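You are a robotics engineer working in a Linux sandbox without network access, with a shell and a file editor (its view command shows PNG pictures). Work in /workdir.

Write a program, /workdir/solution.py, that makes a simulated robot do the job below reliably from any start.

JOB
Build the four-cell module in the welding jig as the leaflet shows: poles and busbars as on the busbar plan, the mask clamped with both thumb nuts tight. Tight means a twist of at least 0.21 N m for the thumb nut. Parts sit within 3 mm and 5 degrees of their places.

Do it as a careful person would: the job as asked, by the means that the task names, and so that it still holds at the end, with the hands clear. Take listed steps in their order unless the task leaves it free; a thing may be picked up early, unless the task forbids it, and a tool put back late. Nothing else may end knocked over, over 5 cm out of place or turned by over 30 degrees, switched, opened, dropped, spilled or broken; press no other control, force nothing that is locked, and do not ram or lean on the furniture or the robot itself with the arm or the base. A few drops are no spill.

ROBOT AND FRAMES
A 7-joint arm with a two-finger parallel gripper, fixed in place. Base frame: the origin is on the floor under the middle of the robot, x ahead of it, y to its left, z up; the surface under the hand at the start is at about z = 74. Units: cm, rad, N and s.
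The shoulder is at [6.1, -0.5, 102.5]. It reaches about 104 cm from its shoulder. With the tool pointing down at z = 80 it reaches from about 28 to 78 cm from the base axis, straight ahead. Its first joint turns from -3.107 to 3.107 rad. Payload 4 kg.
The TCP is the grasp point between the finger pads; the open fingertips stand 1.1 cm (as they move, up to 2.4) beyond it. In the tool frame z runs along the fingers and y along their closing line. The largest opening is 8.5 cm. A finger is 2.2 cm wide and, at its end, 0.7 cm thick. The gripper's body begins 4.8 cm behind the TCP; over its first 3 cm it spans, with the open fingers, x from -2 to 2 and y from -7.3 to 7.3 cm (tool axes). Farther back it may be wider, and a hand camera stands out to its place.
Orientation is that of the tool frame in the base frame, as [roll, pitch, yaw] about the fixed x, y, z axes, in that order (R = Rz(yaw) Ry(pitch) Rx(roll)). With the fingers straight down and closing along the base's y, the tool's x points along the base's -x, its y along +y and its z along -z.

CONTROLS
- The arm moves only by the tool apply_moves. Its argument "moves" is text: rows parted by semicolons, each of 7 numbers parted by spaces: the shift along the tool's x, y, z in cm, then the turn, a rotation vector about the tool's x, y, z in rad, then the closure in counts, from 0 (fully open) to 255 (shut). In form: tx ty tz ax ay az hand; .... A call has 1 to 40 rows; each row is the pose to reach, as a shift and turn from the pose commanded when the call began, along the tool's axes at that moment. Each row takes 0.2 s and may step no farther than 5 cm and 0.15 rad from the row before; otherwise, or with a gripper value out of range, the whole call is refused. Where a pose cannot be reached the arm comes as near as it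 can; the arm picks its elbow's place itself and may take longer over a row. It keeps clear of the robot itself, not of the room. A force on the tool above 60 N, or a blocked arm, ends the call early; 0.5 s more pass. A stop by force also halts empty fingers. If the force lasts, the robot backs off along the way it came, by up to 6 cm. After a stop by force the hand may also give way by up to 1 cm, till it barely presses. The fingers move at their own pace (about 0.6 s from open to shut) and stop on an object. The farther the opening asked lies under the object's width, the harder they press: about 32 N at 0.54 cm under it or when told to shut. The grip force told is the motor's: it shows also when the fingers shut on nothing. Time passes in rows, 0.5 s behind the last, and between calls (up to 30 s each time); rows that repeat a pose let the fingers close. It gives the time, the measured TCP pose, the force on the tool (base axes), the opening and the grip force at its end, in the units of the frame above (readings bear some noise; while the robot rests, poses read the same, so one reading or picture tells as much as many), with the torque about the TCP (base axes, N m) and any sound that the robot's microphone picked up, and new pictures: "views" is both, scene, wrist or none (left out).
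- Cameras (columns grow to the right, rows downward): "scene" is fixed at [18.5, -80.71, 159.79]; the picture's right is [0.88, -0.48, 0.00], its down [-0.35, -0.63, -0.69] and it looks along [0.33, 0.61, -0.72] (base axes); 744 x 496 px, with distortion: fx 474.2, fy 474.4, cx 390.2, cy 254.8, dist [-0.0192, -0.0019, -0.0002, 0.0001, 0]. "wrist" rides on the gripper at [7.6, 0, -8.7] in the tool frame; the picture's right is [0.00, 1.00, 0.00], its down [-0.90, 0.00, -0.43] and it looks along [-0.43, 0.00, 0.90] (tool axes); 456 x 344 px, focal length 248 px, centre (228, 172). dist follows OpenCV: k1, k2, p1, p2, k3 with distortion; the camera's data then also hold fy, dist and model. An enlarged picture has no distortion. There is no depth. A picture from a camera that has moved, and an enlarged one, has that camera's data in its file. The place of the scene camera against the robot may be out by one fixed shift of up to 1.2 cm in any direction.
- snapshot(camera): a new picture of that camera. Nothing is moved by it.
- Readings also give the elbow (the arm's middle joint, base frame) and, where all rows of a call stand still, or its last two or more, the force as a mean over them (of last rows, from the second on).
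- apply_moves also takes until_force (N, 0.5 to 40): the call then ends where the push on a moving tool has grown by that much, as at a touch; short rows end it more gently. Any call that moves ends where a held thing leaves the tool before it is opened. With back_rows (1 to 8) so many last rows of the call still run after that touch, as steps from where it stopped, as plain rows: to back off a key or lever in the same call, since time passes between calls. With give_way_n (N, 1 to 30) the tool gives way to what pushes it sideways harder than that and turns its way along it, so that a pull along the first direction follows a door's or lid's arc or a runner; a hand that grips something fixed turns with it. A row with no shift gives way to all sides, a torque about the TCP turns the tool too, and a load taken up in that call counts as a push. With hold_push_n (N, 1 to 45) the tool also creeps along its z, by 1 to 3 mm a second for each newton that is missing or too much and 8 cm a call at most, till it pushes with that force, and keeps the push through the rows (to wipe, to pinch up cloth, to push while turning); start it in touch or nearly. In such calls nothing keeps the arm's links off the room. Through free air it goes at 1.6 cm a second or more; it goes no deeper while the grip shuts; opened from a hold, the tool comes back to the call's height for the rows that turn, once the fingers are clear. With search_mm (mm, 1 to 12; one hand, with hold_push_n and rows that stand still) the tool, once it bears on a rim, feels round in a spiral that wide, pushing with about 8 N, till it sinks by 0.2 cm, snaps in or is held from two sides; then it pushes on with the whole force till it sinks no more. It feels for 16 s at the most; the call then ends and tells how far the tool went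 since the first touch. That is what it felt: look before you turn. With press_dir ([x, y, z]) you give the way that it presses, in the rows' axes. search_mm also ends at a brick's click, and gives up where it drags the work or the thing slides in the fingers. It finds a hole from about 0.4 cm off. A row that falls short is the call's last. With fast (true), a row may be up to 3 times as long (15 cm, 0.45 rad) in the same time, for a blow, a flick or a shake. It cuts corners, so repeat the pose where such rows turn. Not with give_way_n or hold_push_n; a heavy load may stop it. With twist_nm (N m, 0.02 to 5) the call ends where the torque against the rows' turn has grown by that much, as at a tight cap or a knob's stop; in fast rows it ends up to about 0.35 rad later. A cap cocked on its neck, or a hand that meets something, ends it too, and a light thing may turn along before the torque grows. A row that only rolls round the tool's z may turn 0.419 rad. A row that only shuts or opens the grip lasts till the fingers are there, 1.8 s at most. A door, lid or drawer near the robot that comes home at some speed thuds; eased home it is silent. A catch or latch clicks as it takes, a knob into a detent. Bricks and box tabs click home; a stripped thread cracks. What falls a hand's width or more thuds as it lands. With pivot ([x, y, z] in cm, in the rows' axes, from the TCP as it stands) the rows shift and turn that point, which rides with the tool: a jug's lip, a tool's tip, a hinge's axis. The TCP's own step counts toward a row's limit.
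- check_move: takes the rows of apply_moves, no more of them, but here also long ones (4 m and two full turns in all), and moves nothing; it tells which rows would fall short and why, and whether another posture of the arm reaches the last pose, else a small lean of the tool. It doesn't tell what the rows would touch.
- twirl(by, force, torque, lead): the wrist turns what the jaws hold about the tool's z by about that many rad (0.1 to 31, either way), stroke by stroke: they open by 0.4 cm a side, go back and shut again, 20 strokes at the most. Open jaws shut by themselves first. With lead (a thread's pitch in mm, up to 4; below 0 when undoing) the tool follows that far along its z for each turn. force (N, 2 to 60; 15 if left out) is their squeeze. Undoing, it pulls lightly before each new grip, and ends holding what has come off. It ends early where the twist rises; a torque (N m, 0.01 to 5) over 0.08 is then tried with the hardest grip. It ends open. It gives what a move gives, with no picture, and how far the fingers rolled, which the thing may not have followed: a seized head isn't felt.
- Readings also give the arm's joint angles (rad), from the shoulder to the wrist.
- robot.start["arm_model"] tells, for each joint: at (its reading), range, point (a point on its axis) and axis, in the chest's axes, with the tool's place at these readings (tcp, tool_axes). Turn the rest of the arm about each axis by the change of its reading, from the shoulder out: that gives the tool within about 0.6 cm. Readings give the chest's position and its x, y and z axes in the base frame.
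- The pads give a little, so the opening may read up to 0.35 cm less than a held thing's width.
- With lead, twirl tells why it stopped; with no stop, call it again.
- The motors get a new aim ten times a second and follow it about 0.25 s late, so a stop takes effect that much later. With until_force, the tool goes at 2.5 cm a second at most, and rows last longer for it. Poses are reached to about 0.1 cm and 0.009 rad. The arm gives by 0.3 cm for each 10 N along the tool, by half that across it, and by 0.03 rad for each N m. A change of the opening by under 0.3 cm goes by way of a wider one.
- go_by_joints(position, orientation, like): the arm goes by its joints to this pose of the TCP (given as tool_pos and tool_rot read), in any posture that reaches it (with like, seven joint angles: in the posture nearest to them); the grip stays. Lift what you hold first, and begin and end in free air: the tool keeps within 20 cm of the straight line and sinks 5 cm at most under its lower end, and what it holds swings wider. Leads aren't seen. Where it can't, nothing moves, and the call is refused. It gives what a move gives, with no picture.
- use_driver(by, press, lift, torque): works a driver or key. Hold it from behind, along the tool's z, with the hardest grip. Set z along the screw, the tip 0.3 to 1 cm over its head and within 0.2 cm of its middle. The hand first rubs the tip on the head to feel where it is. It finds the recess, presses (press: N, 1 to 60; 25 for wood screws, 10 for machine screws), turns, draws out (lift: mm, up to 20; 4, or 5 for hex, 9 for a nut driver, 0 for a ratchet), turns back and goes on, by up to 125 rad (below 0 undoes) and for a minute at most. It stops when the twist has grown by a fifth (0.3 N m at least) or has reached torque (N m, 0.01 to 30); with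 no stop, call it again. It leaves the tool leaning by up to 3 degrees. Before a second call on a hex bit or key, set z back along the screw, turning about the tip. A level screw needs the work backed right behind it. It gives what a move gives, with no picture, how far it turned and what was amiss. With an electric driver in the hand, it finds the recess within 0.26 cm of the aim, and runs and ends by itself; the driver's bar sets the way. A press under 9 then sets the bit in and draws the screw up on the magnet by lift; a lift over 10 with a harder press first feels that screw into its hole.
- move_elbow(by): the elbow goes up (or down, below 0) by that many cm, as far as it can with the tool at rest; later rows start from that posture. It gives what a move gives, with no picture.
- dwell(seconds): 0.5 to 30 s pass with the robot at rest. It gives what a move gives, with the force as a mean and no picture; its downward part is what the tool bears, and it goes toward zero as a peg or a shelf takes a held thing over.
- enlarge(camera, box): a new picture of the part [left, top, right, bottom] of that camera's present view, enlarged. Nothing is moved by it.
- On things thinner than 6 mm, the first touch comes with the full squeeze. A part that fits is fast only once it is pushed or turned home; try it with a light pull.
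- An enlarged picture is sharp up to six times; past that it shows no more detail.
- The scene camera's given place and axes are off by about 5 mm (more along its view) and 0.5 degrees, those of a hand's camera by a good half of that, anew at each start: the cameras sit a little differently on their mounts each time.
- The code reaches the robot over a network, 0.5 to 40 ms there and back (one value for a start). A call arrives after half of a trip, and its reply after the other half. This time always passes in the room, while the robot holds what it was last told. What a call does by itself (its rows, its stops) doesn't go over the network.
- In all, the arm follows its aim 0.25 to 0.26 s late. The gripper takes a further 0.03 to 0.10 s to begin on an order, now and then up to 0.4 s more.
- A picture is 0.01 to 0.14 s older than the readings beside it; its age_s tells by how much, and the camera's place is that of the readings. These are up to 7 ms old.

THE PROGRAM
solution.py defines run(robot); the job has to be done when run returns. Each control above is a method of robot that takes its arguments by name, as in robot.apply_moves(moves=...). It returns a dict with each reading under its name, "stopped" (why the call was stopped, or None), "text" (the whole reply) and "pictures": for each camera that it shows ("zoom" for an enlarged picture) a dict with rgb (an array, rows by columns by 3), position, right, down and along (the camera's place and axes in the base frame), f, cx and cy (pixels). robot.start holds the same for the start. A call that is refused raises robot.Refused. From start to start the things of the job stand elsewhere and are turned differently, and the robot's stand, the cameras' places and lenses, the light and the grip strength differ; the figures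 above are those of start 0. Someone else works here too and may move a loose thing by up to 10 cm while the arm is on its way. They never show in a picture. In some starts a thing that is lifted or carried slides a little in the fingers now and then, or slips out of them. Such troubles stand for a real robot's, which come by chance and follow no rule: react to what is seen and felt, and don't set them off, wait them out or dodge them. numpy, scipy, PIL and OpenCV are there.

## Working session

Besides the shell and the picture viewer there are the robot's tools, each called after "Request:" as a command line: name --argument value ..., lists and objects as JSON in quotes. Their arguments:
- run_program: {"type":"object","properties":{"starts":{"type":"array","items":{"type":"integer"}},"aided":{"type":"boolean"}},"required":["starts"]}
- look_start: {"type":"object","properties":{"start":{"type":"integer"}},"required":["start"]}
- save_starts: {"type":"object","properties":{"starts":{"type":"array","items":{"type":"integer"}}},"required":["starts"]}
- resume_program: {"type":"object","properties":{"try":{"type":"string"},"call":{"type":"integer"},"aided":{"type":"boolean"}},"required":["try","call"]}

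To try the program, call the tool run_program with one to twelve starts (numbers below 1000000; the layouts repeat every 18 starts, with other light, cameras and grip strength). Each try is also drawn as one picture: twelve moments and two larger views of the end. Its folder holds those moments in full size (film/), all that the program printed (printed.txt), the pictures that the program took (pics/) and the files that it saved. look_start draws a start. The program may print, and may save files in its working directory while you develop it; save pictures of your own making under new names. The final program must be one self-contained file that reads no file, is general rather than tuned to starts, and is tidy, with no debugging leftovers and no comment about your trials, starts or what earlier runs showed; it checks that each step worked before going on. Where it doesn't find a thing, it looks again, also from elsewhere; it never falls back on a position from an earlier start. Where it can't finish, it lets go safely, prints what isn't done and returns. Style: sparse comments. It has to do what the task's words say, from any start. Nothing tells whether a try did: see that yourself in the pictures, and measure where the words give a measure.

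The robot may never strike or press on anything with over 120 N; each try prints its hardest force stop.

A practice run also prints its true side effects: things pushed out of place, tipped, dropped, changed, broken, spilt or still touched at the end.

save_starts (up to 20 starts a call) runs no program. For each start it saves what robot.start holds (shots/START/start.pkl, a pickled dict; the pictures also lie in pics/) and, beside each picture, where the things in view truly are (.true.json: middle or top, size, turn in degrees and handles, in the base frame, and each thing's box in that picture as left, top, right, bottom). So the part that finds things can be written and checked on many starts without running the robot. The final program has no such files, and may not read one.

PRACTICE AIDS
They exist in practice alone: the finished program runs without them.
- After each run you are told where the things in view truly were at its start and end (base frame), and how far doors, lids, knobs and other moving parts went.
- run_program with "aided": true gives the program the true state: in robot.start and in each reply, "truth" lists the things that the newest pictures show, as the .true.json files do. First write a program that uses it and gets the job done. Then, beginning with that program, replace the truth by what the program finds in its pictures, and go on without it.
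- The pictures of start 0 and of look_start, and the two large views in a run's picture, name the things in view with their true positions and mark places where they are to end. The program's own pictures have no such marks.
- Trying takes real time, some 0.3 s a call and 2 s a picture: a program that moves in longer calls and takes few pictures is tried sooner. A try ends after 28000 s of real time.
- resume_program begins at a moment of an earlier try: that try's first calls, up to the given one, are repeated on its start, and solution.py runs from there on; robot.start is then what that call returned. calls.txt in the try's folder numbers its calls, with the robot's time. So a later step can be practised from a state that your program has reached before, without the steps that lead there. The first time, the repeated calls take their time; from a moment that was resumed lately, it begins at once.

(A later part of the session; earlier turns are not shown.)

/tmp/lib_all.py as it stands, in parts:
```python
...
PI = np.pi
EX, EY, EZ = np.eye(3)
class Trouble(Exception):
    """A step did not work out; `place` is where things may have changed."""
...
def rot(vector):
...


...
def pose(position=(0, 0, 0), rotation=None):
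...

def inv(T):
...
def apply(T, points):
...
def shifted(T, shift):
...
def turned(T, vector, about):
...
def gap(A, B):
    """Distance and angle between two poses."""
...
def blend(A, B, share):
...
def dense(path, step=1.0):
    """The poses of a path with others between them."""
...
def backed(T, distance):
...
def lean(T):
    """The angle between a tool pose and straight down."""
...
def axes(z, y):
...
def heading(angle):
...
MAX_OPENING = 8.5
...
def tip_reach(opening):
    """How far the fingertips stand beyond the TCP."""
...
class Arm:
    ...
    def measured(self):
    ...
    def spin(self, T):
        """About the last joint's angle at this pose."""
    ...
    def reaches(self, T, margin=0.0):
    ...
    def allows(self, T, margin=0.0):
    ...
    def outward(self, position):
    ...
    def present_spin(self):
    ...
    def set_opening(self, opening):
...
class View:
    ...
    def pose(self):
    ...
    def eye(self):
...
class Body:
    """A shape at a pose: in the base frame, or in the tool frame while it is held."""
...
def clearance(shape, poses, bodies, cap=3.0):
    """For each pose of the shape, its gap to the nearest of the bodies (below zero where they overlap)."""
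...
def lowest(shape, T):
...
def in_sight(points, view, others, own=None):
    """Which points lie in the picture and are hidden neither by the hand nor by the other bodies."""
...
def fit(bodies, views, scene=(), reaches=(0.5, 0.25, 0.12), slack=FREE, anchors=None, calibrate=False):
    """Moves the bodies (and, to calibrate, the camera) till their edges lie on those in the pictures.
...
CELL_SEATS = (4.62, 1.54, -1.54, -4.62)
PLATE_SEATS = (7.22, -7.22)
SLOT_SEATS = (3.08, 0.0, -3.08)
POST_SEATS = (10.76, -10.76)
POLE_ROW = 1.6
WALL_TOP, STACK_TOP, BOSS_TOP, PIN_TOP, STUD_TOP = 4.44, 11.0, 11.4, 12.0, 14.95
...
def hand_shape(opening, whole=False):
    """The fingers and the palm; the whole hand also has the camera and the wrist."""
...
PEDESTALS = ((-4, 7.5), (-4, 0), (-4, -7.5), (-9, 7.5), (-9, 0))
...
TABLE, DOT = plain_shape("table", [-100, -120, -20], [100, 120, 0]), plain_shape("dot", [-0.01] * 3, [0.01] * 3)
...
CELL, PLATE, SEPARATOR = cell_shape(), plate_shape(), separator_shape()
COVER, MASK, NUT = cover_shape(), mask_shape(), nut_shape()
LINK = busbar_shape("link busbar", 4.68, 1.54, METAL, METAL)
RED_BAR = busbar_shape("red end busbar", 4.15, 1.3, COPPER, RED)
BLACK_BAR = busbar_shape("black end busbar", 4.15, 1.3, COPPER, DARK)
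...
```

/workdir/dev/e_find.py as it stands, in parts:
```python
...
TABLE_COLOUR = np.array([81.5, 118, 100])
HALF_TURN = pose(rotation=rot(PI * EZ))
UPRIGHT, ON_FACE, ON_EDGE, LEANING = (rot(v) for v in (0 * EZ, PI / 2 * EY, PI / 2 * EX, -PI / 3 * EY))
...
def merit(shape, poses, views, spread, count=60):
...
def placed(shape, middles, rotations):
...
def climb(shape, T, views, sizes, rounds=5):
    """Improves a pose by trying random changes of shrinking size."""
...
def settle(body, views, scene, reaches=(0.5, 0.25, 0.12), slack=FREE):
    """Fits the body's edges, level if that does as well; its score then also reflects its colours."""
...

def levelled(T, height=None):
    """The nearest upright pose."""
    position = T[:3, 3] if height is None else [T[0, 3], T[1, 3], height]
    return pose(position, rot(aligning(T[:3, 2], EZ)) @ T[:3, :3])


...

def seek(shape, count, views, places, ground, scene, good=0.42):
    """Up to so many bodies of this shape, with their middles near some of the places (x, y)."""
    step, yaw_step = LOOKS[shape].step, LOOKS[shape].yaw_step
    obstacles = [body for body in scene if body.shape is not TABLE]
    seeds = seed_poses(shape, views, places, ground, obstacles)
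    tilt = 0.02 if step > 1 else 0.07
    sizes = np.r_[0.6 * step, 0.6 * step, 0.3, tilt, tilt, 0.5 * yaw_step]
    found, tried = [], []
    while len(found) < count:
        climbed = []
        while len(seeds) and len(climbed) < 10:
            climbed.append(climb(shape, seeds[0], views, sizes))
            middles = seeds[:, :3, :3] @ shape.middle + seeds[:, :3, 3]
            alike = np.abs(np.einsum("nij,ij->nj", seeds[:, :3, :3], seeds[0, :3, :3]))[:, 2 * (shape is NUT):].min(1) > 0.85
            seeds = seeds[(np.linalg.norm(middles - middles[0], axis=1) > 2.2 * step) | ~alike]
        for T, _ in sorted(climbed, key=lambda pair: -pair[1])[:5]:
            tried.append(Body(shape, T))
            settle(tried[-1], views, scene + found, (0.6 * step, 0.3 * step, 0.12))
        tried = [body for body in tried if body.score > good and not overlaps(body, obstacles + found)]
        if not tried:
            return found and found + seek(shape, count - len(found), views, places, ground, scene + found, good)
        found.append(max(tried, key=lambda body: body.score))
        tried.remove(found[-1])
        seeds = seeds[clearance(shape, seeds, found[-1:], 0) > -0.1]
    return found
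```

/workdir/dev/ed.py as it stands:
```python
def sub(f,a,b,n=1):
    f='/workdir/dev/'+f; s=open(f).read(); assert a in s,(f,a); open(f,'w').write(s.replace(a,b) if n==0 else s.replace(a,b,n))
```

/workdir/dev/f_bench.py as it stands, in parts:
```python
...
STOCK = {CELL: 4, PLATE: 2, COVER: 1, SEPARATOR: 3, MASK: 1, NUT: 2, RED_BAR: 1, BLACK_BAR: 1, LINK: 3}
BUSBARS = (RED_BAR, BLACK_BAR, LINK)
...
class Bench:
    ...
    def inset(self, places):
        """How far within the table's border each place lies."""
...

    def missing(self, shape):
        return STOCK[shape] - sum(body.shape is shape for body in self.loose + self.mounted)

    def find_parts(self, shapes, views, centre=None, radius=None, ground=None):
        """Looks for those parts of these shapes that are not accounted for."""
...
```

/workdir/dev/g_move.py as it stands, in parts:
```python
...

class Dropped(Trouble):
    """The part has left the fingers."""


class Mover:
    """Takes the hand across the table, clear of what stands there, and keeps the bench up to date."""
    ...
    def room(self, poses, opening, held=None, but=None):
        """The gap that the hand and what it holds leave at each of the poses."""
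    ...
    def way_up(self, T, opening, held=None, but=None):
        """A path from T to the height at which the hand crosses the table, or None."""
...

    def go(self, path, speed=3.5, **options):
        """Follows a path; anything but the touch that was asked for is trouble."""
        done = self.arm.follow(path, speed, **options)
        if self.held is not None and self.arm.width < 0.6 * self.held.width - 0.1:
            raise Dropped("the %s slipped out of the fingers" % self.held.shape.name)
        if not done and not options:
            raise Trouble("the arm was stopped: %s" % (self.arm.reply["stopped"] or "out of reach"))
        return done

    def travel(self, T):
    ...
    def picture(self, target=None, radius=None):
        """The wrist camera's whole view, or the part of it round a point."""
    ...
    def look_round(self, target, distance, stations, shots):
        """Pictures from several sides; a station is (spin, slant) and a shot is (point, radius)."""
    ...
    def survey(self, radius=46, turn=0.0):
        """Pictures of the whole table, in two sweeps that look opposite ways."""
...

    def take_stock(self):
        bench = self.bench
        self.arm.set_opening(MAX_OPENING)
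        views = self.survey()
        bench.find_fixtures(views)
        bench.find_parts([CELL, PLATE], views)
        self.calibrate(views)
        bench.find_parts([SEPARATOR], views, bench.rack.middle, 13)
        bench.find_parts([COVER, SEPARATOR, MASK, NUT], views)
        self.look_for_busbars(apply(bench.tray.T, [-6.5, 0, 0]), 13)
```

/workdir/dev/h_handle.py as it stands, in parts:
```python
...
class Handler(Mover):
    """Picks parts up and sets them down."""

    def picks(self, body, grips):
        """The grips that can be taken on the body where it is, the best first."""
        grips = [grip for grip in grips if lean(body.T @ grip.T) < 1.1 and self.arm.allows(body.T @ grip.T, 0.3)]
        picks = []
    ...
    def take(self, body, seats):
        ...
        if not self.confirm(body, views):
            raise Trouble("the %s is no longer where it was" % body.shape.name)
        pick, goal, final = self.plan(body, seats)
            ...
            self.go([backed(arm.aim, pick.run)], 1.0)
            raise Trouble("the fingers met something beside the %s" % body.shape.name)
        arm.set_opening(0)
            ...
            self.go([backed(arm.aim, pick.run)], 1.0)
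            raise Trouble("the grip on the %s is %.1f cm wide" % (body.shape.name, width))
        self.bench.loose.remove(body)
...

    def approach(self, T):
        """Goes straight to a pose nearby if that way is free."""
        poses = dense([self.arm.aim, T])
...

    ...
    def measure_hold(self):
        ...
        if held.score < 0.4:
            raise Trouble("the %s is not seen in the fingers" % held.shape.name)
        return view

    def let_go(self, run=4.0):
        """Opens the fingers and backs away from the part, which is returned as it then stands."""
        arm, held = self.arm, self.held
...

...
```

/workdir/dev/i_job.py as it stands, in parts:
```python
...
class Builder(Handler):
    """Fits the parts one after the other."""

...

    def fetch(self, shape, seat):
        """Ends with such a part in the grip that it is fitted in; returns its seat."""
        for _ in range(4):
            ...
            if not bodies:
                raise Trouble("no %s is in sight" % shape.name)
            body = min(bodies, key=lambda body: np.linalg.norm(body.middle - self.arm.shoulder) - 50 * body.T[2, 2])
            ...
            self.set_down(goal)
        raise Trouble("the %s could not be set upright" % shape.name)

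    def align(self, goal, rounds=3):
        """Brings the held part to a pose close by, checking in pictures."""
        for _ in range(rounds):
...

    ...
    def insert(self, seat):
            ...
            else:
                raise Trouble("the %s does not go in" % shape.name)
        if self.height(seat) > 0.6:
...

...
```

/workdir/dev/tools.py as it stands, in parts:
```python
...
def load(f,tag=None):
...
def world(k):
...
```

View /tmp/a.png

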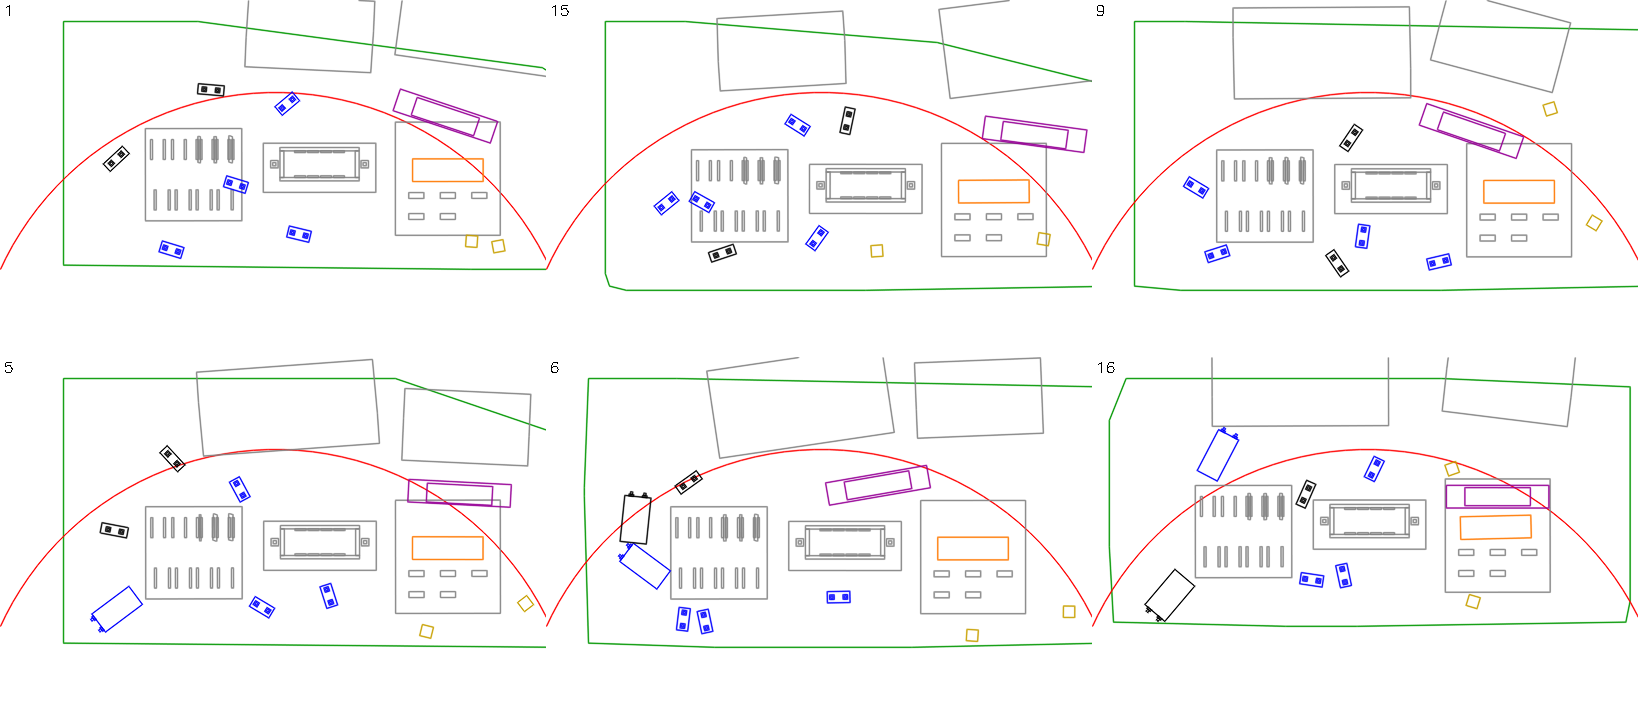

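```bash
cd /workdir/dev && rm h_handle.py i_job.py && cat > h_plan.py <<'EOF'


# ---------------------------------------------------------------- choosing a grip

Grip = collections.namedtuple("Grip", "T width")
Pick = collections.namedtuple("Pick", "grip opening run merit")

# The grip in which a part is fitted: the fingertips' height on it, the closing direction and the width.
FITTING = {CELL: (7.6, EY, 5.4), PLATE: (7.6, EY, 6.2), SEPARATOR: (7.6, EX, 0.3), COVER: (-0.15, EY, 5.4),
           MASK: (0.8, EY, 5.4), NUT: (0.3, EY, 2.72), LINK: (0.12, EY, 1.8), RED_BAR: (0.12, EY, 1.8),
           BLACK_BAR: (0.12, EY, 1.8)}
MAX_LEAN = 1.1


def make_grip(tip, approach, closing, width):
    return Grip(pose(tip - tip_reach(width) * approach, axes(approach, closing)), width)


@functools.cache
def fitting_grips(shape):
    height, closing, width = FITTING[shape]
    turns = np.arange(0, 2 * PI - 0.01, PI / 12 if shape is NUT else PI)
    shifts = (0, 1.5, -1.5, 3, -3) if shape in (COVER, MASK) else (0,)
    grips = [make_grip(np.array([x, 0, height]), -EZ, rot(turn * EZ) @ closing, width) for turn in turns for x in shifts]
    if shape is SEPARATOR:
        # One that has fallen over is taken by its long edges, with the hand aslant.
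        for face, side, slant, beyond in itertools.product((EX, -EX), (EY, -EY), (0.75, 0.95), (0.17, 0.8)):
            tip = 8.8 * EZ + (beyond - 1.1 * np.sin(slant)) * face
            grips.append(make_grip(tip, np.cos(slant) * face - np.sin(slant) * EZ, side, 6.2))
    return grips


@functools.cache
def turning_grips(shape):
    """Grips from all sides, for a part that has to be set down anew before it can be fitted."""
    size = shape.high - shape.low
    if shape is NUT:
        holds = [(heading(angle), size[0], 0.84 * EZ) for angle in np.arange(0, PI, PI / 12)]
        holds.append((EZ, size[2], 0.84 * EZ))
    elif shape in BUSBARS:
        holds = [(EX, size[0], 0.1 * EZ), (EY, size[1], 0.45 * EZ)]
    elif shape in (COVER, MASK):
        holds = [(EY, size[1], np.array([x, 0, shape.blocks[0, 2]])) for x in (0, 3, -3, 6, -6)]
    else:
        holds = [(axis, axis @ size, height * EZ) for axis in (EX, EY) for height in (8.6, 7.0, 5.5, 3.5)]
    grips = []
    for (closing, width, centre), side, beyond in itertools.product(holds, (1, -1), (1.2, 0.7, 0.3, 0.0, -0.5)):
        for angle in np.arange(0, 2 * PI - 0.01, PI / 16):
            approach = rot(angle * closing) @ (EX if closing[2] else -EZ)
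            if beyond >= 0 or np.abs(approach).max() < 0.9 and shape.radius > 5:
                grips.append(make_grip(centre + beyond * approach, approach, side * closing, width))
    return grips


@functools.cache
def skew_grips(shape):
    """Grips on two opposite edges of a part that lies flat and is too far off for the hand to stand square."""
    if shape not in (COVER, MASK, CELL, PLATE):
        return []
    centre, half = shape.blocks[0, :3], shape.blocks[0, 3:6]
    along, through = (EX, EZ) if shape in (COVER, MASK) else (EZ, EX)
    grips = []
    for skew, slant, shift, face in itertools.product((0.12, -0.12, 0.2, -0.2, 0.27, -0.27, 0.34, -0.34),
                                                      np.arange(-3, 4) * 0.2, np.arange(-2, 3) * 0.25, (1, -1)):
        closing, inward = (rot(skew * along) @ axis for axis in (EY, face * through))
        edge = np.sign(closing) * half * (1 - along)
        upper = -edge * np.sign(face * through @ edge) @ inward
        for bite, side in itertools.product((0.9, 0.5), (1, -1)):
            width = 2 * edge @ closing - max(-2 * upper - bite, 0) * np.tan(abs(skew))
            tip = centre + shift * half * along + (upper + bite - 1.1 * abs(np.sin(slant))) * inward
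            grips.append(make_grip(tip, np.cos(slant) * inward + np.sin(slant) * along, side * closing, width))
    return grips


class Planner(Mover):
    """Decides how a part is gripped and where it is carried to."""

    setbacks = 0

    def picks(self, body, grips):
        """The grips that can be taken on the body where it is, the best first; setbacks shuffle the order."""
        luck = np.random.default_rng(self.setbacks).normal(size=len(grips)) * 0.12 * self.setbacks
        picks = []
        for grip, bonus in zip(grips, luck):
            T = body.T @ grip.T
            if lean(T) > MAX_LEAN or not self.arm.allows(T, 0.3) or self.room(T[None], grip.width, but=body)[0] < -0.08:
                continue
            if body.shape is not NUT and clearance(hand_shape(grip.width + 0.15, True), T, [body])[0] < 0:
                continue
            depth = tip_reach(grip.width) - lowest(body.shape, inv(grip.T))
            run = min(depth, 4.5) + 1.2
            poses = np.array([backed(T, d) for d in np.arange(0.25, run + 0.5, 0.75)])
            options = []
            for spare in (2.2, 1.5, 1.0, 0.6):
                opening = min(grip.width + spare, MAX_OPENING)
                gap_ = self.room(poses, opening, but=body).min()
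                options.append((min(gap_, (opening - grip.width) / 2), opening))
            gap_, opening = max(options, key=lambda option: round(option[0], 1))
            if gap_ > 0.05 and self.arm.reaches(poses[-1]):
                off_centre = np.linalg.norm((apply(inv(grip.T), body.shape.middle))[:2])
                skew = np.sqrt(max(1 - max(np.abs(grip.T[:3, 1]).max() ** 2, body.shape is NUT), 0))
                merit_ = (2 * min(gap_, 0.7) + 0.5 * min(depth, 2.5) - 0.12 * off_centre - 0.1 * abs(self.arm.spin(T))
                          - lean(T) ** 2 - 3 * skew + bonus)
                picks.append(Pick(grip, opening, run, merit_))
        return sorted(picks, key=lambda pick: -pick.merit)

    def feasible(self, body, pick):
        T = body.T @ pick.grip.T
        return (self.way_up(backed(T, pick.run), pick.opening) is not None
                and self.way_up(T, pick.grip.width, Body(body.shape, inv(pick.grip.T)), body) is not None)

    def free_spots(self, body):
        """Bare places on the table within easy reach, the roomiest first."""
        bench = self.bench
        places = bench.places(3.0)
        places = places[bench.inset(places) > 8]
        reach = np.linalg.norm(places - self.arm.shoulder[:2], axis=1)
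        points = np.column_stack([places, np.full(len(places), bench.ground + 0.4)])
        others = [other for other in bench.scene(body) if other is not bench.table]
        free = clearance(DOT, placed(DOT, points, UPRIGHT), others, 12)
        score = free - 0.25 * np.abs(reach - 48) - 0.05 * np.linalg.norm(points - body.middle, axis=1)
        score[(free < 4) | (reach > 68) | (reach < 28)] = -np.inf
        spots = []
        while len(spots) < 8 and np.isfinite(score.max()):
            spots.append(points[np.argmax(score)] - 0.4 * EZ)
            score[np.linalg.norm(points - spots[-1], axis=1) < 8] = -np.inf
        return spots

    def resting_place(self, body, grip, rest, spots):
        """A pose on the table in which the part can be left from this grip, or None."""
        shape, bench = body.shape, self.bench
        held = Body(shape, inv(grip.T))
        low = lowest(shape, pose(rotation=rest))
        if lowest(hand_shape(grip.width, True), pose(rotation=rest) @ grip.T) < low - 0.3:
            return None
        corners = np.array(list(itertools.product(*zip(shape.low, shape.high))))
        options = []
        for (rank, spot), yaw in itertools.product(enumerate(spots), np.arange(0, 2 * PI, PI / 8)):
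            P = placed(shape, spot[None], rot(yaw * EZ) @ rest)[0]
            P[2, 3] = spot[2] - low
            T = P @ grip.T
            if self.arm.allows(T, 2) and bench.inset(apply(P, corners)[:, :2]).min() > 3:
                out = self.arm.outward(spot)
                options.append((0.25 * rank + 0.2 * abs(self.arm.spin(T)) + out @ (P[:3, 2] - T[:3, 2]), P))
        others = [other for other in bench.scene(body) if other is not bench.table]
        hand = hand_shape(min(grip.width + 1.5, MAX_OPENING), True)
        for _, P in sorted(options, key=lambda option: option[0]):
            T = P @ grip.T
            poses = np.array([backed(T, d) for d in (0, 1.5, 3, 5)])
            if (clearance(shape, P, others)[0] > 2 and clearance(hand, poses, others).min() > 1.5
                    and self.way_up(shifted(T, 0.4 * EZ), grip.width, held, body)):
                return P
        return None

    def rests(self, shape):
        """The ways in which a part may be left on the table, the most useful first."""
        if shape is SEPARATOR:
            return [ON_FACE, ON_FACE.T]
        if shape in (CELL, PLATE):
            return [UPRIGHT, ON_FACE, ON_FACE.T, ON_EDGE, ON_EDGE.T]
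        return [UPRIGHT, ON_EDGE, ON_EDGE.T]

    def seat_merit(self, seat, grip, body):
        """How well a seat suits a grip: the camera sees most from the side of the jig's middle. None if not at all."""
        T = seat @ grip.T
        if not self.arm.allows(T) or lean(T) > MAX_LEAN or self.room(T[None], grip.width, but=body)[0] < -0.2:
            return None
        toward = (self.bench.jig.T[:3, 3] - T[:3, 3]) @ T[:3, 0]
        return np.clip(0.1 * toward, -0.6, 0.6) - 2 * max(abs(self.arm.spin(T)) - 2.0, 0) - lean(T)

    def plan(self, body, seats):
        """How to take the body: the pick, and the seat or else the resting place that it is carried to."""
        options = [(pick, seat, self.seat_merit(seat, pick.grip, body))
                   for pick in self.picks(body, fitting_grips(body.shape)) for seat in seats]
        options = [(pick.merit + merit_, pick, seat) for pick, seat, merit_ in options if merit_ is not None]
        for _, pick, seat in sorted(options, key=lambda option: -option[0])[:40]:
            if self.feasible(body, pick):
                return pick, seat, True
        spots = self.free_spots(body)
        for grips in (turning_grips, skew_grips):
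            picks = self.picks(body, grips(body.shape))
            for rest in self.rests(body.shape):
                leans = [lean(pose(rotation=rest) @ pick.grip.T) for pick in picks]
                ranked = sorted((angle ** 2 - pick.merit, i) for i, (angle, pick) in enumerate(zip(leans, picks))
                                if angle < MAX_LEAN)
                for pick in (picks[i] for _, i in ranked[:60]):
                    if self.feasible(body, pick):
                        place = self.resting_place(body, pick.grip, rest, spots)
                        if place is not None:
                            return pick, place, False
        raise Trouble("the %s cannot be gripped where it is" % body.shape.name, body.middle)
EOF
cat > i_handle.py <<'EOF'


# ---------------------------------------------------------------- picking up and setting down

SQUARE_HOLD = np.array([0.3, 0.03, 0.2, 0.004, 0.1, 0.004])
SKEW_HOLD = np.array([0.4, 0.2, 0.4, 0.15, 0.15, 0.02])


class Handler(Planner):
    """Picks parts up and sets them down."""

    def approach(self, T):
        """Goes straight to a pose nearby if that way is free."""
        poses = dense([self.arm.aim, T])
        gaps = self.room(poses, self.arm.width, self.held)
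        turn = abs(self.arm.spin(T) - self.arm.present_spin())
        if gap(poses[0], T)[0] < 20 and turn < 0.8 and gaps.min() > min(gaps[0], gaps[-1], 1) - 0.1:
            self.go([T], 2.5)
        else:
            self.travel(T)

    def expect(self, body, views):
        if not self.bench.confirm(body, views):
            raise Trouble("the %s is no longer where it was" % body.shape.name, body.middle)

    def look_from_afar(self, body, pick):
        """Makes sure from a safe height that the body and the tall things round it are still in their places."""
        arm = self.arm
        T = backed(body.T @ pick.grip.T, pick.run)
        far = [P for P in (backed(T, d) for d in (11, 8, 5, 2)) if arm.reaches(P) and self.way_up(P, MAX_OPENING)
               and self.room(P[None], MAX_OPENING)[0] > 1]
        self.travel(far[0] if far else self.way_up(T, pick.opening)[-1])
        arm.rest()
        tall = [other for other in self.bench.loose if other is not body and other.shape in (CELL, PLATE)
                and np.linalg.norm(other.middle - body.middle) < 22 and not self.setbacks]
        views = [self.picture() if tall else self.picture(body.middle, body.shape.radius + 1.5)]
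        self.expect(body, views)
        for other in tall:
            if self.bench.exposure(other, views) > 0.7:
                self.expect(other, views)
        return views

    def close_on(self, body, pick, views):
        """Looks once more from close by, puts the fingers round the body and shuts them."""
        arm = self.arm
        arm.set_opening(pick.opening)
        self.approach(backed(body.T @ pick.grip.T, pick.run))
        arm.rest()
        close = [self.picture(body.middle, body.shape.radius + 0.5)]
        self.expect(body, close)
        self.bench.confirm(body, close + views)
        T = body.T @ pick.grip.T
        self.go([backed(T, pick.run - 0.3), T], 0.5, until_force=8)
        if gap(arm.aim, T)[0] > 0.45:
            self.go([backed(arm.aim, pick.run)], 1.0)
            raise Trouble("the fingers met something beside the %s" % body.shape.name, body.middle)
        arm.set_opening(0)
        width = arm.width
        if abs(width - pick.grip.width) > 0.45:
            arm.set_opening(pick.opening)
            self.go([backed(arm.aim, pick.run)], 1.0)
            raise Trouble("the grip on the %s is %.1f cm wide" % (body.shape.name, width), body.middle)

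    def take(self, body, seats):
        """Grips the body and lifts it. Returns where it is to go and whether that is its seat."""
        arm = self.arm
        views = self.look_from_afar(body, self.plan(body, seats)[0])
        pick, goal, final = self.plan(body, seats)
        self.close_on(body, pick, views)
        self.bench.loose.remove(body)
        self.held = Body(body.shape, inv(pick.grip.T), True)
        self.held.width, self.held.reading = pick.grip.width, arm.width
        if not self.go([shifted(arm.aim, 2.6 * EZ)], 0.5, until_force=20):
            self.bench.loose.append(self.let_go())
            raise Trouble("the %s does not come free" % body.shape.name, body.middle)
        return goal, final

    def measure_hold(self, anew=False):
        """Finds the part's pose between the fingers; anew, it also allows for its having slid."""
        held, arm = self.held, self.arm
        arm.rest()
        self.check_hold()
        radius = min(held.shape.radius, 9) + (1.5 if anew else 0.6)
        view = self.picture(apply(arm.aim @ held.T, held.shape.middle), radius)
        square = np.abs(held.T[1, :3]).max() > 0.998 or held.shape is NUT
        slack, scene = SQUARE_HOLD if square else SKEW_HOLD, self.bench.scene()
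        before = held.T
        fit([held], [view], scene, (0.5, 0.25, 0.1), slack)
        if anew or held.score < 0.6:
            for T in slid_poses(held.shape, before, view, square):
                other = Body(held.shape, T, True)
                fit([other], [view], scene, (0.4, 0.2, 0.1), slack)
                if other.score > held.score + 0.06:
                    held.T, held.score = other.T, other.score
        if held.score < 0.4:
            held.T = before
            arm.rest()
            self.check_hold()
            raise Trouble("the %s is not seen in the fingers" % held.shape.name, arm.aim[:3, 3])
        return view

    def let_go(self, run=4.0):
        """Opens the fingers and backs away from the part, which is returned as it then stands."""
        arm, held = self.arm, self.held
        body = Body(held.shape, arm.measured() @ held.T)
        poses = np.array([backed(arm.aim, d) for d in (0.3, 1, 2, 3)])
        openings = [min(held.width + spare, MAX_OPENING) for spare in (1.6, 1.1, 0.7)]
        self.held = None
        arm.set_opening(max(openings, key=lambda opening: round(min(self.room(poses, opening).min(), 0.2), 2)))
        self.go([backed(arm.aim, run)], 0.8)
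        return body

    def set_down(self, place):
        self.travel(shifted(place, 4 * EZ) @ inv(self.held.T))
        self.measure_hold(True)
        T = place @ inv(self.held.T)
        if not self.arm.reaches(T) or lowest(hand_shape(self.held.width, True), T) < self.bench.ground - 0.5:
            T = shifted(self.arm.aim, (self.bench.ground - lowest(self.held.shape, self.arm.aim @ self.held.T)) * EZ)
        self.go([shifted(T, 2 * EZ)], 1.0)
        if self.go([shifted(T, 0.6 * EZ)], 0.5, until_force=8):
            self.go([shifted(T, -0.6 * EZ)], 0.12, until_force=3)
        self.bench.loose.append(self.let_go(5))

    def put_aside(self):
        """Leaves the held part on a bare place of the table."""
        held = self.held
        body, grip = Body(held.shape, self.arm.aim @ held.T), Grip(inv(held.T), held.width)
        spots = self.free_spots(body)
        for rest in self.rests(held.shape) + [UPRIGHT, body.T[:3, :3]]:
            if lean(pose(rotation=rest) @ grip.T) < MAX_LEAN:
                place = self.resting_place(body, grip, rest, spots)
                if place is not None:
                    return self.set_down(place)
        raise Trouble("there is no place to put the %s down" % held.shape.name)
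EOF
cat > j_job.py <<'EOF'


# ---------------------------------------------------------------- the job

# Heights above its seat at which a part enters something narrow.
GATES = {PLATE: (WALL_TOP,), SEPARATOR: (WALL_TOP,), CELL: (STACK_TOP, 9.8, WALL_TOP), COVER: (1.0, 0.4),
         LINK: (0.6,), RED_BAR: (0.6,), BLACK_BAR: (0.6,), MASK: (2.1, 0.45), NUT: (1.5,)}
NUDGES = [(0, 0), (0, 0), (0, 1), (0, -1), (1, 0), (-1, 0), (0, 2), (0, -2)]
QUARTER = rot(PI / 2 * EZ)
MASK_SEAT = BOSS_TOP + 0.15
PATIENCE = 7

# The module in the order of the leaflet, in the jig's frame: x to the back, y to the left.
STEPS = (
    [(PLATE, pose([0, y, 0], QUARTER)) for y in PLATE_SEATS]
    + [(SEPARATOR, pose([0, y, 0], QUARTER)) for y in SLOT_SEATS]
    + [(CELL, pose([0, y, 0], QUARTER.T if k % 2 else QUARTER)) for k, y in enumerate(CELL_SEATS)]
    + [(COVER, pose([0, 0, STACK_TOP], QUARTER))]
    + [(LINK, pose([x * POLE_ROW, y, BOSS_TOP], QUARTER)) for x, y in zip((1, -1, 1), SLOT_SEATS)]
    + [(shape, pose([-POLE_ROW, y, BOSS_TOP], QUARTER)) for shape, y in ((RED_BAR, 5.92), (BLACK_BAR, -5.92))]
    + [(MASK, pose([0, 0, MASK_SEAT], QUARTER))]
    + [(NUT, pose([0, y, MASK_SEAT + 1.9])) for y in POST_SEATS]
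)


class Builder(Handler):
    """Fits the parts one after the other."""

    def seats(self, shape, seat):
        """The poses that count as the seat."""
        seat = self.bench.jig.T @ seat
        if shape is NUT:
            return [seat @ pose(rotation=rot(angle * EZ)) for angle in np.arange(0, 2 * PI, PI / 6)]
        return [seat] if shape is CELL else [seat, seat @ HALF_TURN]

    def sits(self, body, seats):
        apart = np.linalg.norm(body.middle - apply(seats[0], body.shape.middle))
        return apart < 0.28 and min(gap(body.T, seat)[1] for seat in seats) < (0.3 if body.shape is NUT else 0.07)

    def choose(self, shape, seats):
        """The part of this shape to be fitted next: one that is in the way, or else the handiest."""
        bench = self.bench
        if not any(body.shape is shape for body in bench.loose):
            self.search_table([shape])
        bodies = [body for body in bench.loose if body.shape is shape]
        bodies.sort(key=lambda body: np.linalg.norm(body.middle - self.arm.shoulder) - 50 * body.T[2, 2]
                    - 200 * (clearance(shape, body.T, [bench.jig])[0] < 1))
        for body in bodies[:-1]:
            try:
                self.plan(body, seats)
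                return body
            except Trouble:
                pass
        if not bodies:
            raise Trouble("no %s is in sight" % shape.name)
        return bodies[-1]

    def fetch(self, shape, seats):
        """Ends with such a part in the grip that it is fitted in; returns its seat."""
        body = self.choose(shape, seats)
        for _ in range(5):
            goal, final = self.take(body, seats)
            if final:
                return goal
            self.set_down(goal)
            body = self.bench.loose[-1]
        raise Trouble("the %s could not be set upright" % shape.name, body.middle)

    def height(self, seat):
        return (self.arm.measured() @ self.held.T)[2, 3] - seat[2, 3]

    def line_up(self, goal):
        """Brings the held part to a pose close by, checking in pictures."""
        corners = np.array([self.held.shape.low, self.held.shape.high * [1, 1, 0]])
        T = goal @ inv(self.held.T)
        for _ in range(2):
            self.go([T], 0.8)
            view = self.measure_hold()
            if np.abs(apply(view.tool @ self.held.T, corners) - apply(goal, corners))[:, :2].max() < 0.09:
                break
            T = goal @ inv(self.held.T) @ blend(np.eye(4), inv(view.tool) @ self.arm.aim, 0.4)
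        else:
            self.go([T], 0.8)

    def hover(self, seat):
        """Carries the part to just above its seat."""
        held = self.held
        self.travel(shifted(seat, (GATES[held.shape][0] + 3.5) * EZ) @ inv(held.T))
        self.measure_hold(True)
        T = seat @ inv(held.T)
        if not self.arm.allows(T) or self.room(T[None], held.width)[0] < -0.35 or lean(T) > 0.1 and held.shape is NUT:
            raise Trouble("the %s sits askew in the fingers" % held.shape.name)

    def lower(self, seat):
        """Lowers the part, slowly where it is narrow, till something bears it."""
        for gate in GATES[self.held.shape] + (0,):
            for level, speed, force in ((gate + 0.35, 0.5, 9), (gate - 0.45, 0.12, 5)):
                drop = self.height(seat) - level
                if drop > 0.2 and not self.go([shifted(self.arm.aim, -drop * EZ)], speed, until_force=force):
                    return

    def insert(self, seat):
        shape = self.held.shape
        level = GATES[shape][0] + 0.4
        for nudge in NUDGES:
            self.line_up(shifted(seat, np.r_[0.12 * np.array(nudge), level]))
            self.lower(seat)
            if self.height(seat) > 0.15:
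                self.measure_hold()
            if self.height(seat) < 0.2:
                return
            level = self.height(seat) + 0.5
            self.go([shifted(self.arm.aim, 0.5 * EZ)], 0.5)
        self.go([shifted(self.arm.aim, (GATES[shape][0] + 1 - level) * EZ)], 0.6)
        raise Trouble("the %s does not go in" % shape.name, seat[:3, 3])

    def screw_on(self, seat):
        arm = self.arm
        self.line_up(shifted(seat, 1.9 * EZ))
        self.go([shifted(arm.aim, -1.5 * EZ)], 0.1, until_force=4)
        for _ in range(4):
            reply = arm.run("twirl", by=31, force=15, torque=0.3, lead=1.25)
            if reply["stopped"]:
                break

    def inspect(self, body, seats):
        """Checks in a picture that the part which was let go sits in its seat."""
        self.arm.rest()
        view = self.picture(apply(body.T, [0, 0, body.shape.high[2] - 1]), min(body.shape.radius, 9) + 0.6)
        fit([body], [view], self.bench.scene(), (0.4, 0.2, 0.1), np.array([0.2, 0.2, 0.2, 0.05, 0.05, 0.05]))
        if body.score < 0.4 or not self.sits(body, seats):
            self.bench.loose.append(body)
            raise Trouble("the %s is not seen in its seat" % body.shape.name, body.middle)

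    def mount(self, shape, seat):
        """Returns the part once it sits in its seat."""
        seats = self.seats(shape, seat)
        for body in self.bench.loose:
            if body.shape is shape and shape is not NUT and self.sits(body, seats):
                self.bench.loose.remove(body)
                return body
        seat = self.fetch(shape, seats)
        self.hover(seat)
        if shape is NUT:
            self.screw_on(seat)
        else:
            self.insert(seat)
        body = self.let_go()
        self.inspect(body, seats)
        body.T = seat
        return body

    def recover(self, trouble):
        if self.held is not None:
            self.put_aside()
        if trouble.place is not None:
            self.look_again(trouble.place)

    def build(self):
        self.take_stock()
        mounted, trouble = self.bench.mounted, None
        while len(mounted) < len(STEPS):
            try:
                if trouble is not None:
                    self.recover(trouble)
                mounted.append(self.mount(*STEPS[len(mounted)]))
                self.setbacks, trouble = 0, None
            except Trouble as setback:
                print("Setback: %s." % setback)
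                self.setbacks, trouble = self.setbacks + 1, setback
                if self.setbacks >= PATIENCE:
                    raise
        self.go(self.way_up(self.arm.aim, self.arm.width) or [backed(self.arm.aim, 8)])


def run(robot):
    Builder(robot).build()
EOF
python - <<'EOF'
from ed import sub
sub('e_find.py','''def levelled(T,''','''def slid_poses(shape, T, view, square):
    """The likeliest poses, in the tool frame, of a part that may have slid or swung between the pads."""
    pads = (tip_reach(view.opening) - 1) * EZ
    rolls = (0,) if square else np.arange(-3, 4) * 0.08
    swung = [turned(turned(T, roll * EX, pads), pitch * EY, pads) for pitch in np.arange(-12, 13) * 0.06 for roll in rolls]
    shifts = np.array(list(itertools.product(np.arange(-5, 6) * 0.3, [0], np.arange(-3, 12) * 0.3)))
    poses = np.repeat(swung, len(shifts), 0)
    poses[:, :3, 3] += np.tile(shifts, (len(swung), 1))
    poses = poses[np.argsort(-merit(shape, view.tool @ poses, [view], 0.2, 120))[:200]]
    best = []
    for P in poses:
        if len(best) < 4 and all(np.dot(gap(P, other), (1, 4)) > 0.7 for other in best):
            best.append(P)
    return best


def levelled(T,''')
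sub('f_bench.py','''    def missing(self, shape):''','''    def exposure(self, body, views):
        """The largest share of the body that one of the views shows."""
        points = apply(body.T, body.shape.spots[:, :3])
        return max(in_sight(points, view, self.scene(body)).mean() for view in views)

    def confirm(self, body, views):
        """Refits the body to fresh views; tells whether it is still there."""
        near = climb(body.shape, body.T, views, np.array([0.6, 0.6, 0.05, 0.02, 0.02, 0.15]))[0]
        tries = [Body(body.shape, T) for T in (body.T.copy(), near)]
        for fresh in tries:
            settle(fresh, views, self.scene(body), slack=np.array([0.5, 0.5, 0.15, 0.06, 0.06, 0.1]))
        fresh = tries[int(tries[1].score > tries[0].score + 0.05)]
        if fresh.score >= GOOD_FIT:
            body.T, body.score = fresh.T, fresh.score
        return fresh.score >= GOOD_FIT

    def review(self, views, bodies):
        """Forgets those of the bodies that the views should show and do not."""
        for body in list(bodies):
            if self.exposure(body, views) > 0.6 and not self.confirm(body, views):
                self.loose.remove(body)

    def missing(self, shape):''')
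sub('e_find.py','scene, good=0.42)','scene, good=GOOD_FIT)')
sub('e_find.py','HALF_TURN = ','GOOD_FIT = 0.42\nHALF_TURN = ')
sub('g_move.py','''class Dropped(Trouble):
    """The part has left the fingers."""


''','')
sub('g_move.py','''    def go(self, path,''','''    def check_hold(self):
        held = self.held
        if held is not None and (self.arm.width < 0.6 * held.reading - 0.05 or "left" in (self.arm.reply["stopped"] or "")):
            self.held = None
            raise Trouble("the %s slipped out of the fingers" % held.shape.name, apply(self.arm.aim @ held.T, held.shape.middle))

    def go(self, path,''')
sub('g_move.py','''        if self.held is not None and self.arm.width < 0.6 * self.held.width - 0.1:
            raise Dropped("the %s slipped out of the fingers" % self.held.shape.name)
''','''        self.check_hold()
''')
sub('g_move.py','''    def take_stock(self):''','''    def look_again(self, place, radius=15):
        """Looks at a part of the table from all round, forgets what has gone and finds what is missing."""
        bench = self.bench
        self.arm.set_opening(MAX_OPENING)
        middle = np.r_[place[:2], bench.ground + 4]
        stations = [(-2.2, (0.3, 0)), (-0.8, (0, 0.25)), (0.8, (0, -0.25)), (2.2, (0.1, 0))]
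        views = self.look_round(middle, 31, stations, [(middle, radius + 2)])
        if views:
            bench.review(views, [body for body in bench.loose if np.linalg.norm((body.middle - middle)[:2]) < radius])
            bench.find_parts(STOCK, views, middle, radius)

    def search_table(self, shapes):
        """Looks for missing parts all over the table: from high up, then patch by patch."""
        bench = self.bench
        self.arm.set_opening(MAX_OPENING)
        views = self.survey(52, 0.5)
        bench.review(views, [body for body in bench.loose if body.shape not in BUSBARS])
        bench.find_parts(STOCK, views)
        patches = list(bench.places(20, beyond=-6))
        while patches and not any(body.shape in shapes for body in bench.loose):
            patches.sort(key=lambda patch: -np.linalg.norm(patch - self.arm.aim[:2, 3]))
            self.look_again(patches.pop())

    def take_stock(self):''')
EOF
cat > plan_all.py <<'EOF'
import sys,time; sys.path.insert(0,'/workdir/dev')
from tools import *
class R: pass
for k in map(int,sys.argv[1:]):
    r=R(); r.start=pickle.load(open(f'/workdir/shots/{k}/start.pkl','rb'))
    m=Builder(r); B=m.bench=world(k); B.tray.T[2,3]=B.rack.T[2,3]=B.ground+.8
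    for sh,p in zip((LINK,LINK,LINK,RED_BAR,BLACK_BAR),PEDESTALS): B.loose.append(Body(sh,B.tray.T@pose([*p,1],QUARTER)))
    for sh,seat in STEPS:
        seats=m.seats(sh,seat); t=time.time(); b=m.choose(sh,seats); line=''
        try:
            for i in range(5):
                p,g,f=m.plan(b,seats); T=b.T@p.grip.T
                if not f or p.merit<1.2 or line: line+=' | %s %s open %.1f/%.1f lean %.2f/%.2f skew %.2f merit %.2f'%(b.middle.round(0),f,p.opening,p.grip.width,lean(T),lean(g@p.grip.T),np.arccos(np.abs(p.grip.T[:3,1]).max()),p.merit)
                b.T=g
                if f: break
        except Trouble as e: line+=' FAIL %s %s'%(b.middle,e); b.T=seats[0]
        B.loose.remove(b); B.mounted.append(b)
        if line: print(k,sh.name,line,'%.1fs'%(time.time()-t),flush=True)
EOF
export OMP_NUM_THREADS=1 OPENBLAS_NUM_THREADS=1; python plan_all.py 0 1 2 3 4 5 6 7 8 > /tmp/p1 2>&1 & sleep 1; python plan_all.py 9 10 11 12 13 14 15 16 17 > /tmp/p2 2>&1; wait; cat /tmp/p1 /tmp/p2
```

```text
0 end plate  | [79. 14. 80.] False open 8.4/6.2 lean 0.20/0.20 skew 0.00 merit 2.52 | [48. 42. 80.] True open 8.4/6.2 lean 0.00/0.00 skew 0.00 merit 2.65 10.5s
0 end plate  | [77. 26. 80.] False open 4.6/2.4 lean 0.21/0.20 skew 0.00 merit 2.54 | [48. 42. 80.] True open 8.4/6.2 lean 0.00/0.00 skew 0.00 merit 2.49 6.5s
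1 end plate  | [79. 15. 80.] False open 8.4/6.2 lean 0.20/0.20 skew 0.00 merit 2.57 | [ 46. -20.  80.] True open 8.4/6.2 lean 0.00/0.00 skew 0.00 merit 2.62 4.1s
1 mask  | [ 72. -41.  76.] False open 7.6/5.4 lean 0.46/0.48 skew 0.27 merit 0.08 | [ 46. -12.  75.] True open 7.6/5.4 lean 0.00/0.00 skew 0.00 merit 1.82 3.4s
1 thumb nut  | [ 43. -47.  75.] True open 3.7/2.7 lean 0.00/0.00 skew 0.00 merit 0.92 0.7s
2 mask  | [ 33. -13.  75.] False open 7.6/5.4 lean 0.20/0.20 skew 0.00 merit 2.56 | [40. 44. 75.] True open 7.6/5.4 lean 0.00/0.00 skew 0.00 merit 1.90 5.4s
2 thumb nut  | [ 25. -29.  75.] False open 4.9/2.7 lean 0.20/0.20 skew 0.52 merit 2.08 | [32. 44. 75.] True open 4.9/2.7 lean 0.00/0.00 skew 0.79 merit 2.08 18.3s
3 end plate  | [36. 22. 75.] False open 8.4/6.2 lean 0.79/0.79 skew 0.00 merit 1.98 | [42. 34. 80.] True open 8.4/6.2 lean 0.00/0.00 skew 0.00 merit 2.57 4.2s
3 cover  | [ 55. -46.  76.] True open 6.9/5.4 lean 0.00/0.00 skew 0.00 merit 0.73 0.5s
4 cell  | [46. 34. 75.] False open 7.6/5.4 lean 0.59/0.98 skew 0.00 merit 2.22 | [36. 38. 80.] True open 7.6/5.4 lean 0.00/0.00 skew 0.00 merit 2.44 3.3s
4 thumb nut  | [ 42. -63.  75.] False open 4.9/2.7 lean 0.20/0.20 skew 0.79 merit 2.10 | [46. 38. 75.] True open 4.9/2.7 lean 0.00/0.00 skew 0.79 merit 2.09 4.2s
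5 end plate  | [76. 24. 80.] False open 4.6/2.4 lean 0.20/0.20 skew 0.00 merit 2.55 | [54. 40. 80.] True open 8.4/6.2 lean 0.00/0.00 skew 0.00 merit 2.50 6.8s
5 cell  | [40. 38. 75.] False open 7.6/5.4 lean 0.79/0.79 skew 0.00 merit 1.93 | [42. 40. 80.] True open 7.6/5.4 lean 0.00/0.00 skew 0.00 merit 2.58 2.9s
5 mask  | [ 68. -44.  75.] False open 7.6/5.4 lean 0.63/0.59 skew 0.00 merit 1.55 | [ 42. -12.  75.] True open 7.6/5.4 lean 0.00/0.00 skew 0.00 merit 1.82 2.5s
6 end plate  | [70. 31. 80.] False open 8.4/6.2 lean 0.20/0.20 skew 0.00 merit 2.58 | [42. 44. 80.] True open 8.4/6.2 lean 0.00/0.00 skew 0.00 merit 2.64 6.0s
6 end plate  | [62. 44. 75.] False open 8.4/6.2 lean 0.20/0.20 skew 0.00 merit 2.46 | [ 42. -16.  75.] False open 8.4/6.2 lean 0.20/0.20 skew 0.00 merit 2.48 | [ 42. -16.  75.] False open 8.4/6.2 lean 0.20/0.20 skew 0.00 merit 2.48 | [ 42. -16.  75.] False open 8.4/6.2 lean 0.20/0.20 skew 0.00 merit 2.48 | [ 42. -16.  75.] False open 8.4/6.2 lean 0.20/0.20 skew 0.00 merit 2.48 14.1s
6 cell  | [51. 42. 75.] False open 7.6/5.4 lean 0.00/0.00 skew 0.00 merit 2.57 | [50. 48. 75.] False open 7.6/5.4 lean 0.79/0.79 skew 0.00 merit 1.94 | [50. 48. 80.] True open 7.6/5.4 lean 0.00/0.00 skew 0.00 merit 2.37 2.8s
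7 end plate  | [62. 45. 80.] False open 8.4/6.2 lean 0.20/0.20 skew 0.00 merit 2.57 | [52. 44. 80.] True open 8.4/6.2 lean 0.00/0.00 skew 0.00 merit 2.65 4.4s
7 thumb nut  | [ 49. -50.  75.] False open 4.9/2.7 lean 0.27/0.59 skew 0.00 merit 2.01 | [ 42. -58.  75.] True open 4.9/2.7 lean 0.00/0.00 skew 0.52 merit 2.09 3.1s
8 end plate  | [76. 20. 80.] False open 8.4/6.2 lean 0.22/0.20 skew 0.00 merit 2.58 | [46. 50. 80.] True open 8.4/6.2 lean 0.00/0.00 skew 0.00 merit 2.64 1.2s
8 mask  | [ 72. -32.  75.] False open 7.6/5.4 lean 0.63/0.59 skew 0.00 merit 2.07 | [46. -2. 75.] True open 7.6/5.4 lean 0.00/0.00 skew 0.00 merit 1.80 5.6s
9 mask  | [ 69. -25.  75.] False open 7.6/5.4 lean 0.16/0.23 skew 0.12 merit 2.12 | [42. -6. 75.] True open 7.6/5.4 lean 0.00/0.00 skew 0.00 merit 1.41 25.4s
9 thumb nut  | [ 74. -44.  75.] False open 4.9/2.7 lean 0.39/0.39 skew 0.79 merit 1.99 | [ 42. -16.  75.] True open 4.9/2.7 lean 0.00/0.00 skew 0.26 merit 2.08 5.1s
10 end plate  | [76. 16. 80.] False open 4.6/2.4 lean 0.20/0.20 skew 0.00 merit 2.55 | [48. 46. 80.] True open 8.4/6.2 lean 0.00/0.00 skew 0.00 merit 2.50 8.0s
10 cell  | [51.  6. 76.] False open 7.6/5.4 lean 0.19/0.20 skew 0.00 merit 2.50 | [48. 46. 75.] False open 7.6/5.4 lean 0.00/0.00 skew 0.00 merit 2.59 | [48. 46. 75.] False open 7.6/5.4 lean 0.00/0.00 skew 0.00 merit 2.59 | [48. 46. 75.] False open 7.6/5.4 lean 0.00/0.00 skew 0.00 merit 2.59 | [48. 46. 75.] False open 7.6/5.4 lean 0.00/0.00 skew 0.00 merit 2.59 15.0s
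10 mask  | [ 73. -35.  75.] False open 7.6/5.4 lean 0.36/0.39 skew 0.00 merit 2.40 | [48. -2. 75.] True open 7.6/5.4 lean 0.00/0.00 skew 0.00 merit 1.80 7.1s
10 thumb nut  | [ 57. -58.  75.] False open 4.9/2.7 lean 0.20/0.20 skew 0.26 merit 2.08 | [ 48. -18.  75.] True open 4.9/2.7 lean 0.00/0.00 skew 0.26 merit 2.08 4.4s
11 cell  | [76. 11. 80.] False open 7.6/5.4 lean 0.00/0.00 skew 0.00 merit 2.63 | [50. 48. 80.] True open 7.6/5.4 lean 0.00/0.00 skew 0.00 merit 2.65 5.6s
11 mask  | [ 75. -27.  75.] False open 7.6/5.4 lean 0.20/0.20 skew 0.00 merit 2.47 | [46. -6. 75.] True open 7.6/5.4 lean 0.00/0.00 skew 0.00 merit 1.81 10.0s
12 cell  | [30. 34. 77.] False open 4.9/2.7 lean 0.79/0.79 skew 0.00 merit 1.96 | [38. 50. 80.] True open 7.6/5.4 lean 0.00/0.00 skew 0.00 merit 2.55 3.8s
12 cover  | [ 50. -31.  76.] True open 6.9/5.4 lean 0.00/0.00 skew 0.00 merit 0.74 0.6s
12 thumb nut  | [ 67. -35.  75.] False open 4.9/2.7 lean 0.09/0.20 skew 0.52 merit 1.98 | [ 64. -10.  75.] True open 4.9/2.7 lean 0.00/0.00 skew 0.52 merit 2.08 6.8s
13 cell  | [35.  3. 75.] False open 7.6/5.4 lean 0.20/0.20 skew 0.00 merit 2.54 | [50. 38. 75.] False open 7.6/5.4 lean 0.79/0.79 skew 0.00 merit 1.98 | [50. 38. 80.] True open 7.6/5.4 lean 0.00/0.00 skew 0.00 merit 2.60 2.3s
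14 end plate  | [25. 12. 80.] False open 4.6/2.4 lean 0.00/0.00 skew 0.00 merit 2.57 | [60.  8. 80.] True open 8.4/6.2 lean 0.00/0.00 skew 0.00 merit 2.51 4.3s
14 cell  | [40. 10. 78.] False open 4.9/2.7 lean 0.20/0.20 skew 0.00 merit 2.24 | [60.  8. 77.] False open 4.9/2.7 lean 0.59/0.98 skew 0.00 merit 1.83 | [32. 50. 80.] True open 7.6/5.4 lean 0.00/0.00 skew 0.00 merit 2.46 9.6s
14 cell  | [44. 48. 77.] False open 4.9/2.7 lean 0.00/0.00 skew 0.00 merit 2.54 | [32. 50. 77.] False open 4.9/2.7 lean 0.79/0.79 skew 0.00 merit 1.97 | [32. 50. 80.] True open 7.6/5.4 lean 0.00/0.00 skew 0.00 merit 2.54 5.0s
15 mask  | [ 68. -51.  75.] False open 7.6/5.4 lean 0.40/0.48 skew 0.27 merit 1.22 | [ 72. -14.  75.] True open 7.6/5.4 lean 0.00/0.00 skew 0.00 merit 1.81 1.8s
16 end plate  | [43. 47. 75.] False open 8.4/6.2 lean 0.79/0.79 skew 0.00 merit 1.91 | [46. 52. 80.] True open 8.4/6.2 lean 0.00/0.00 skew 0.00 merit 2.62 3.7s
16 cell  | [77. 35. 75.] False open 7.6/5.4 lean 0.39/0.39 skew 0.00 merit 2.32 | [46.  8. 75.] False open 7.6/5.4 lean 0.79/0.79 skew 0.00 merit 1.98 | [46.  8. 80.] True open 7.6/5.4 lean 0.00/0.00 skew 0.00 merit 2.51 9.2s
16 cover  | [ 60. -31.  76.] True open 6.9/5.4 lean 0.00/0.00 skew 0.00 merit 0.58 0.4s
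17 end plate  | [25. 10. 80.] False open 4.6/2.4 lean 0.00/0.00 skew 0.00 merit 2.55 | [38. 34. 80.] True open 8.4/6.2 lean 0.00/0.00 skew 0.00 merit 2.50 7.5s
17 thumb nut  | [ 36. -66.  75.] False open 4.9/2.7 lean 0.20/0.20 skew 0.52 merit 2.10 | [38. 34. 75.] True open 4.9/2.7 lean 0.00/0.00 skew 0.26 merit 2.08 3.0s
```

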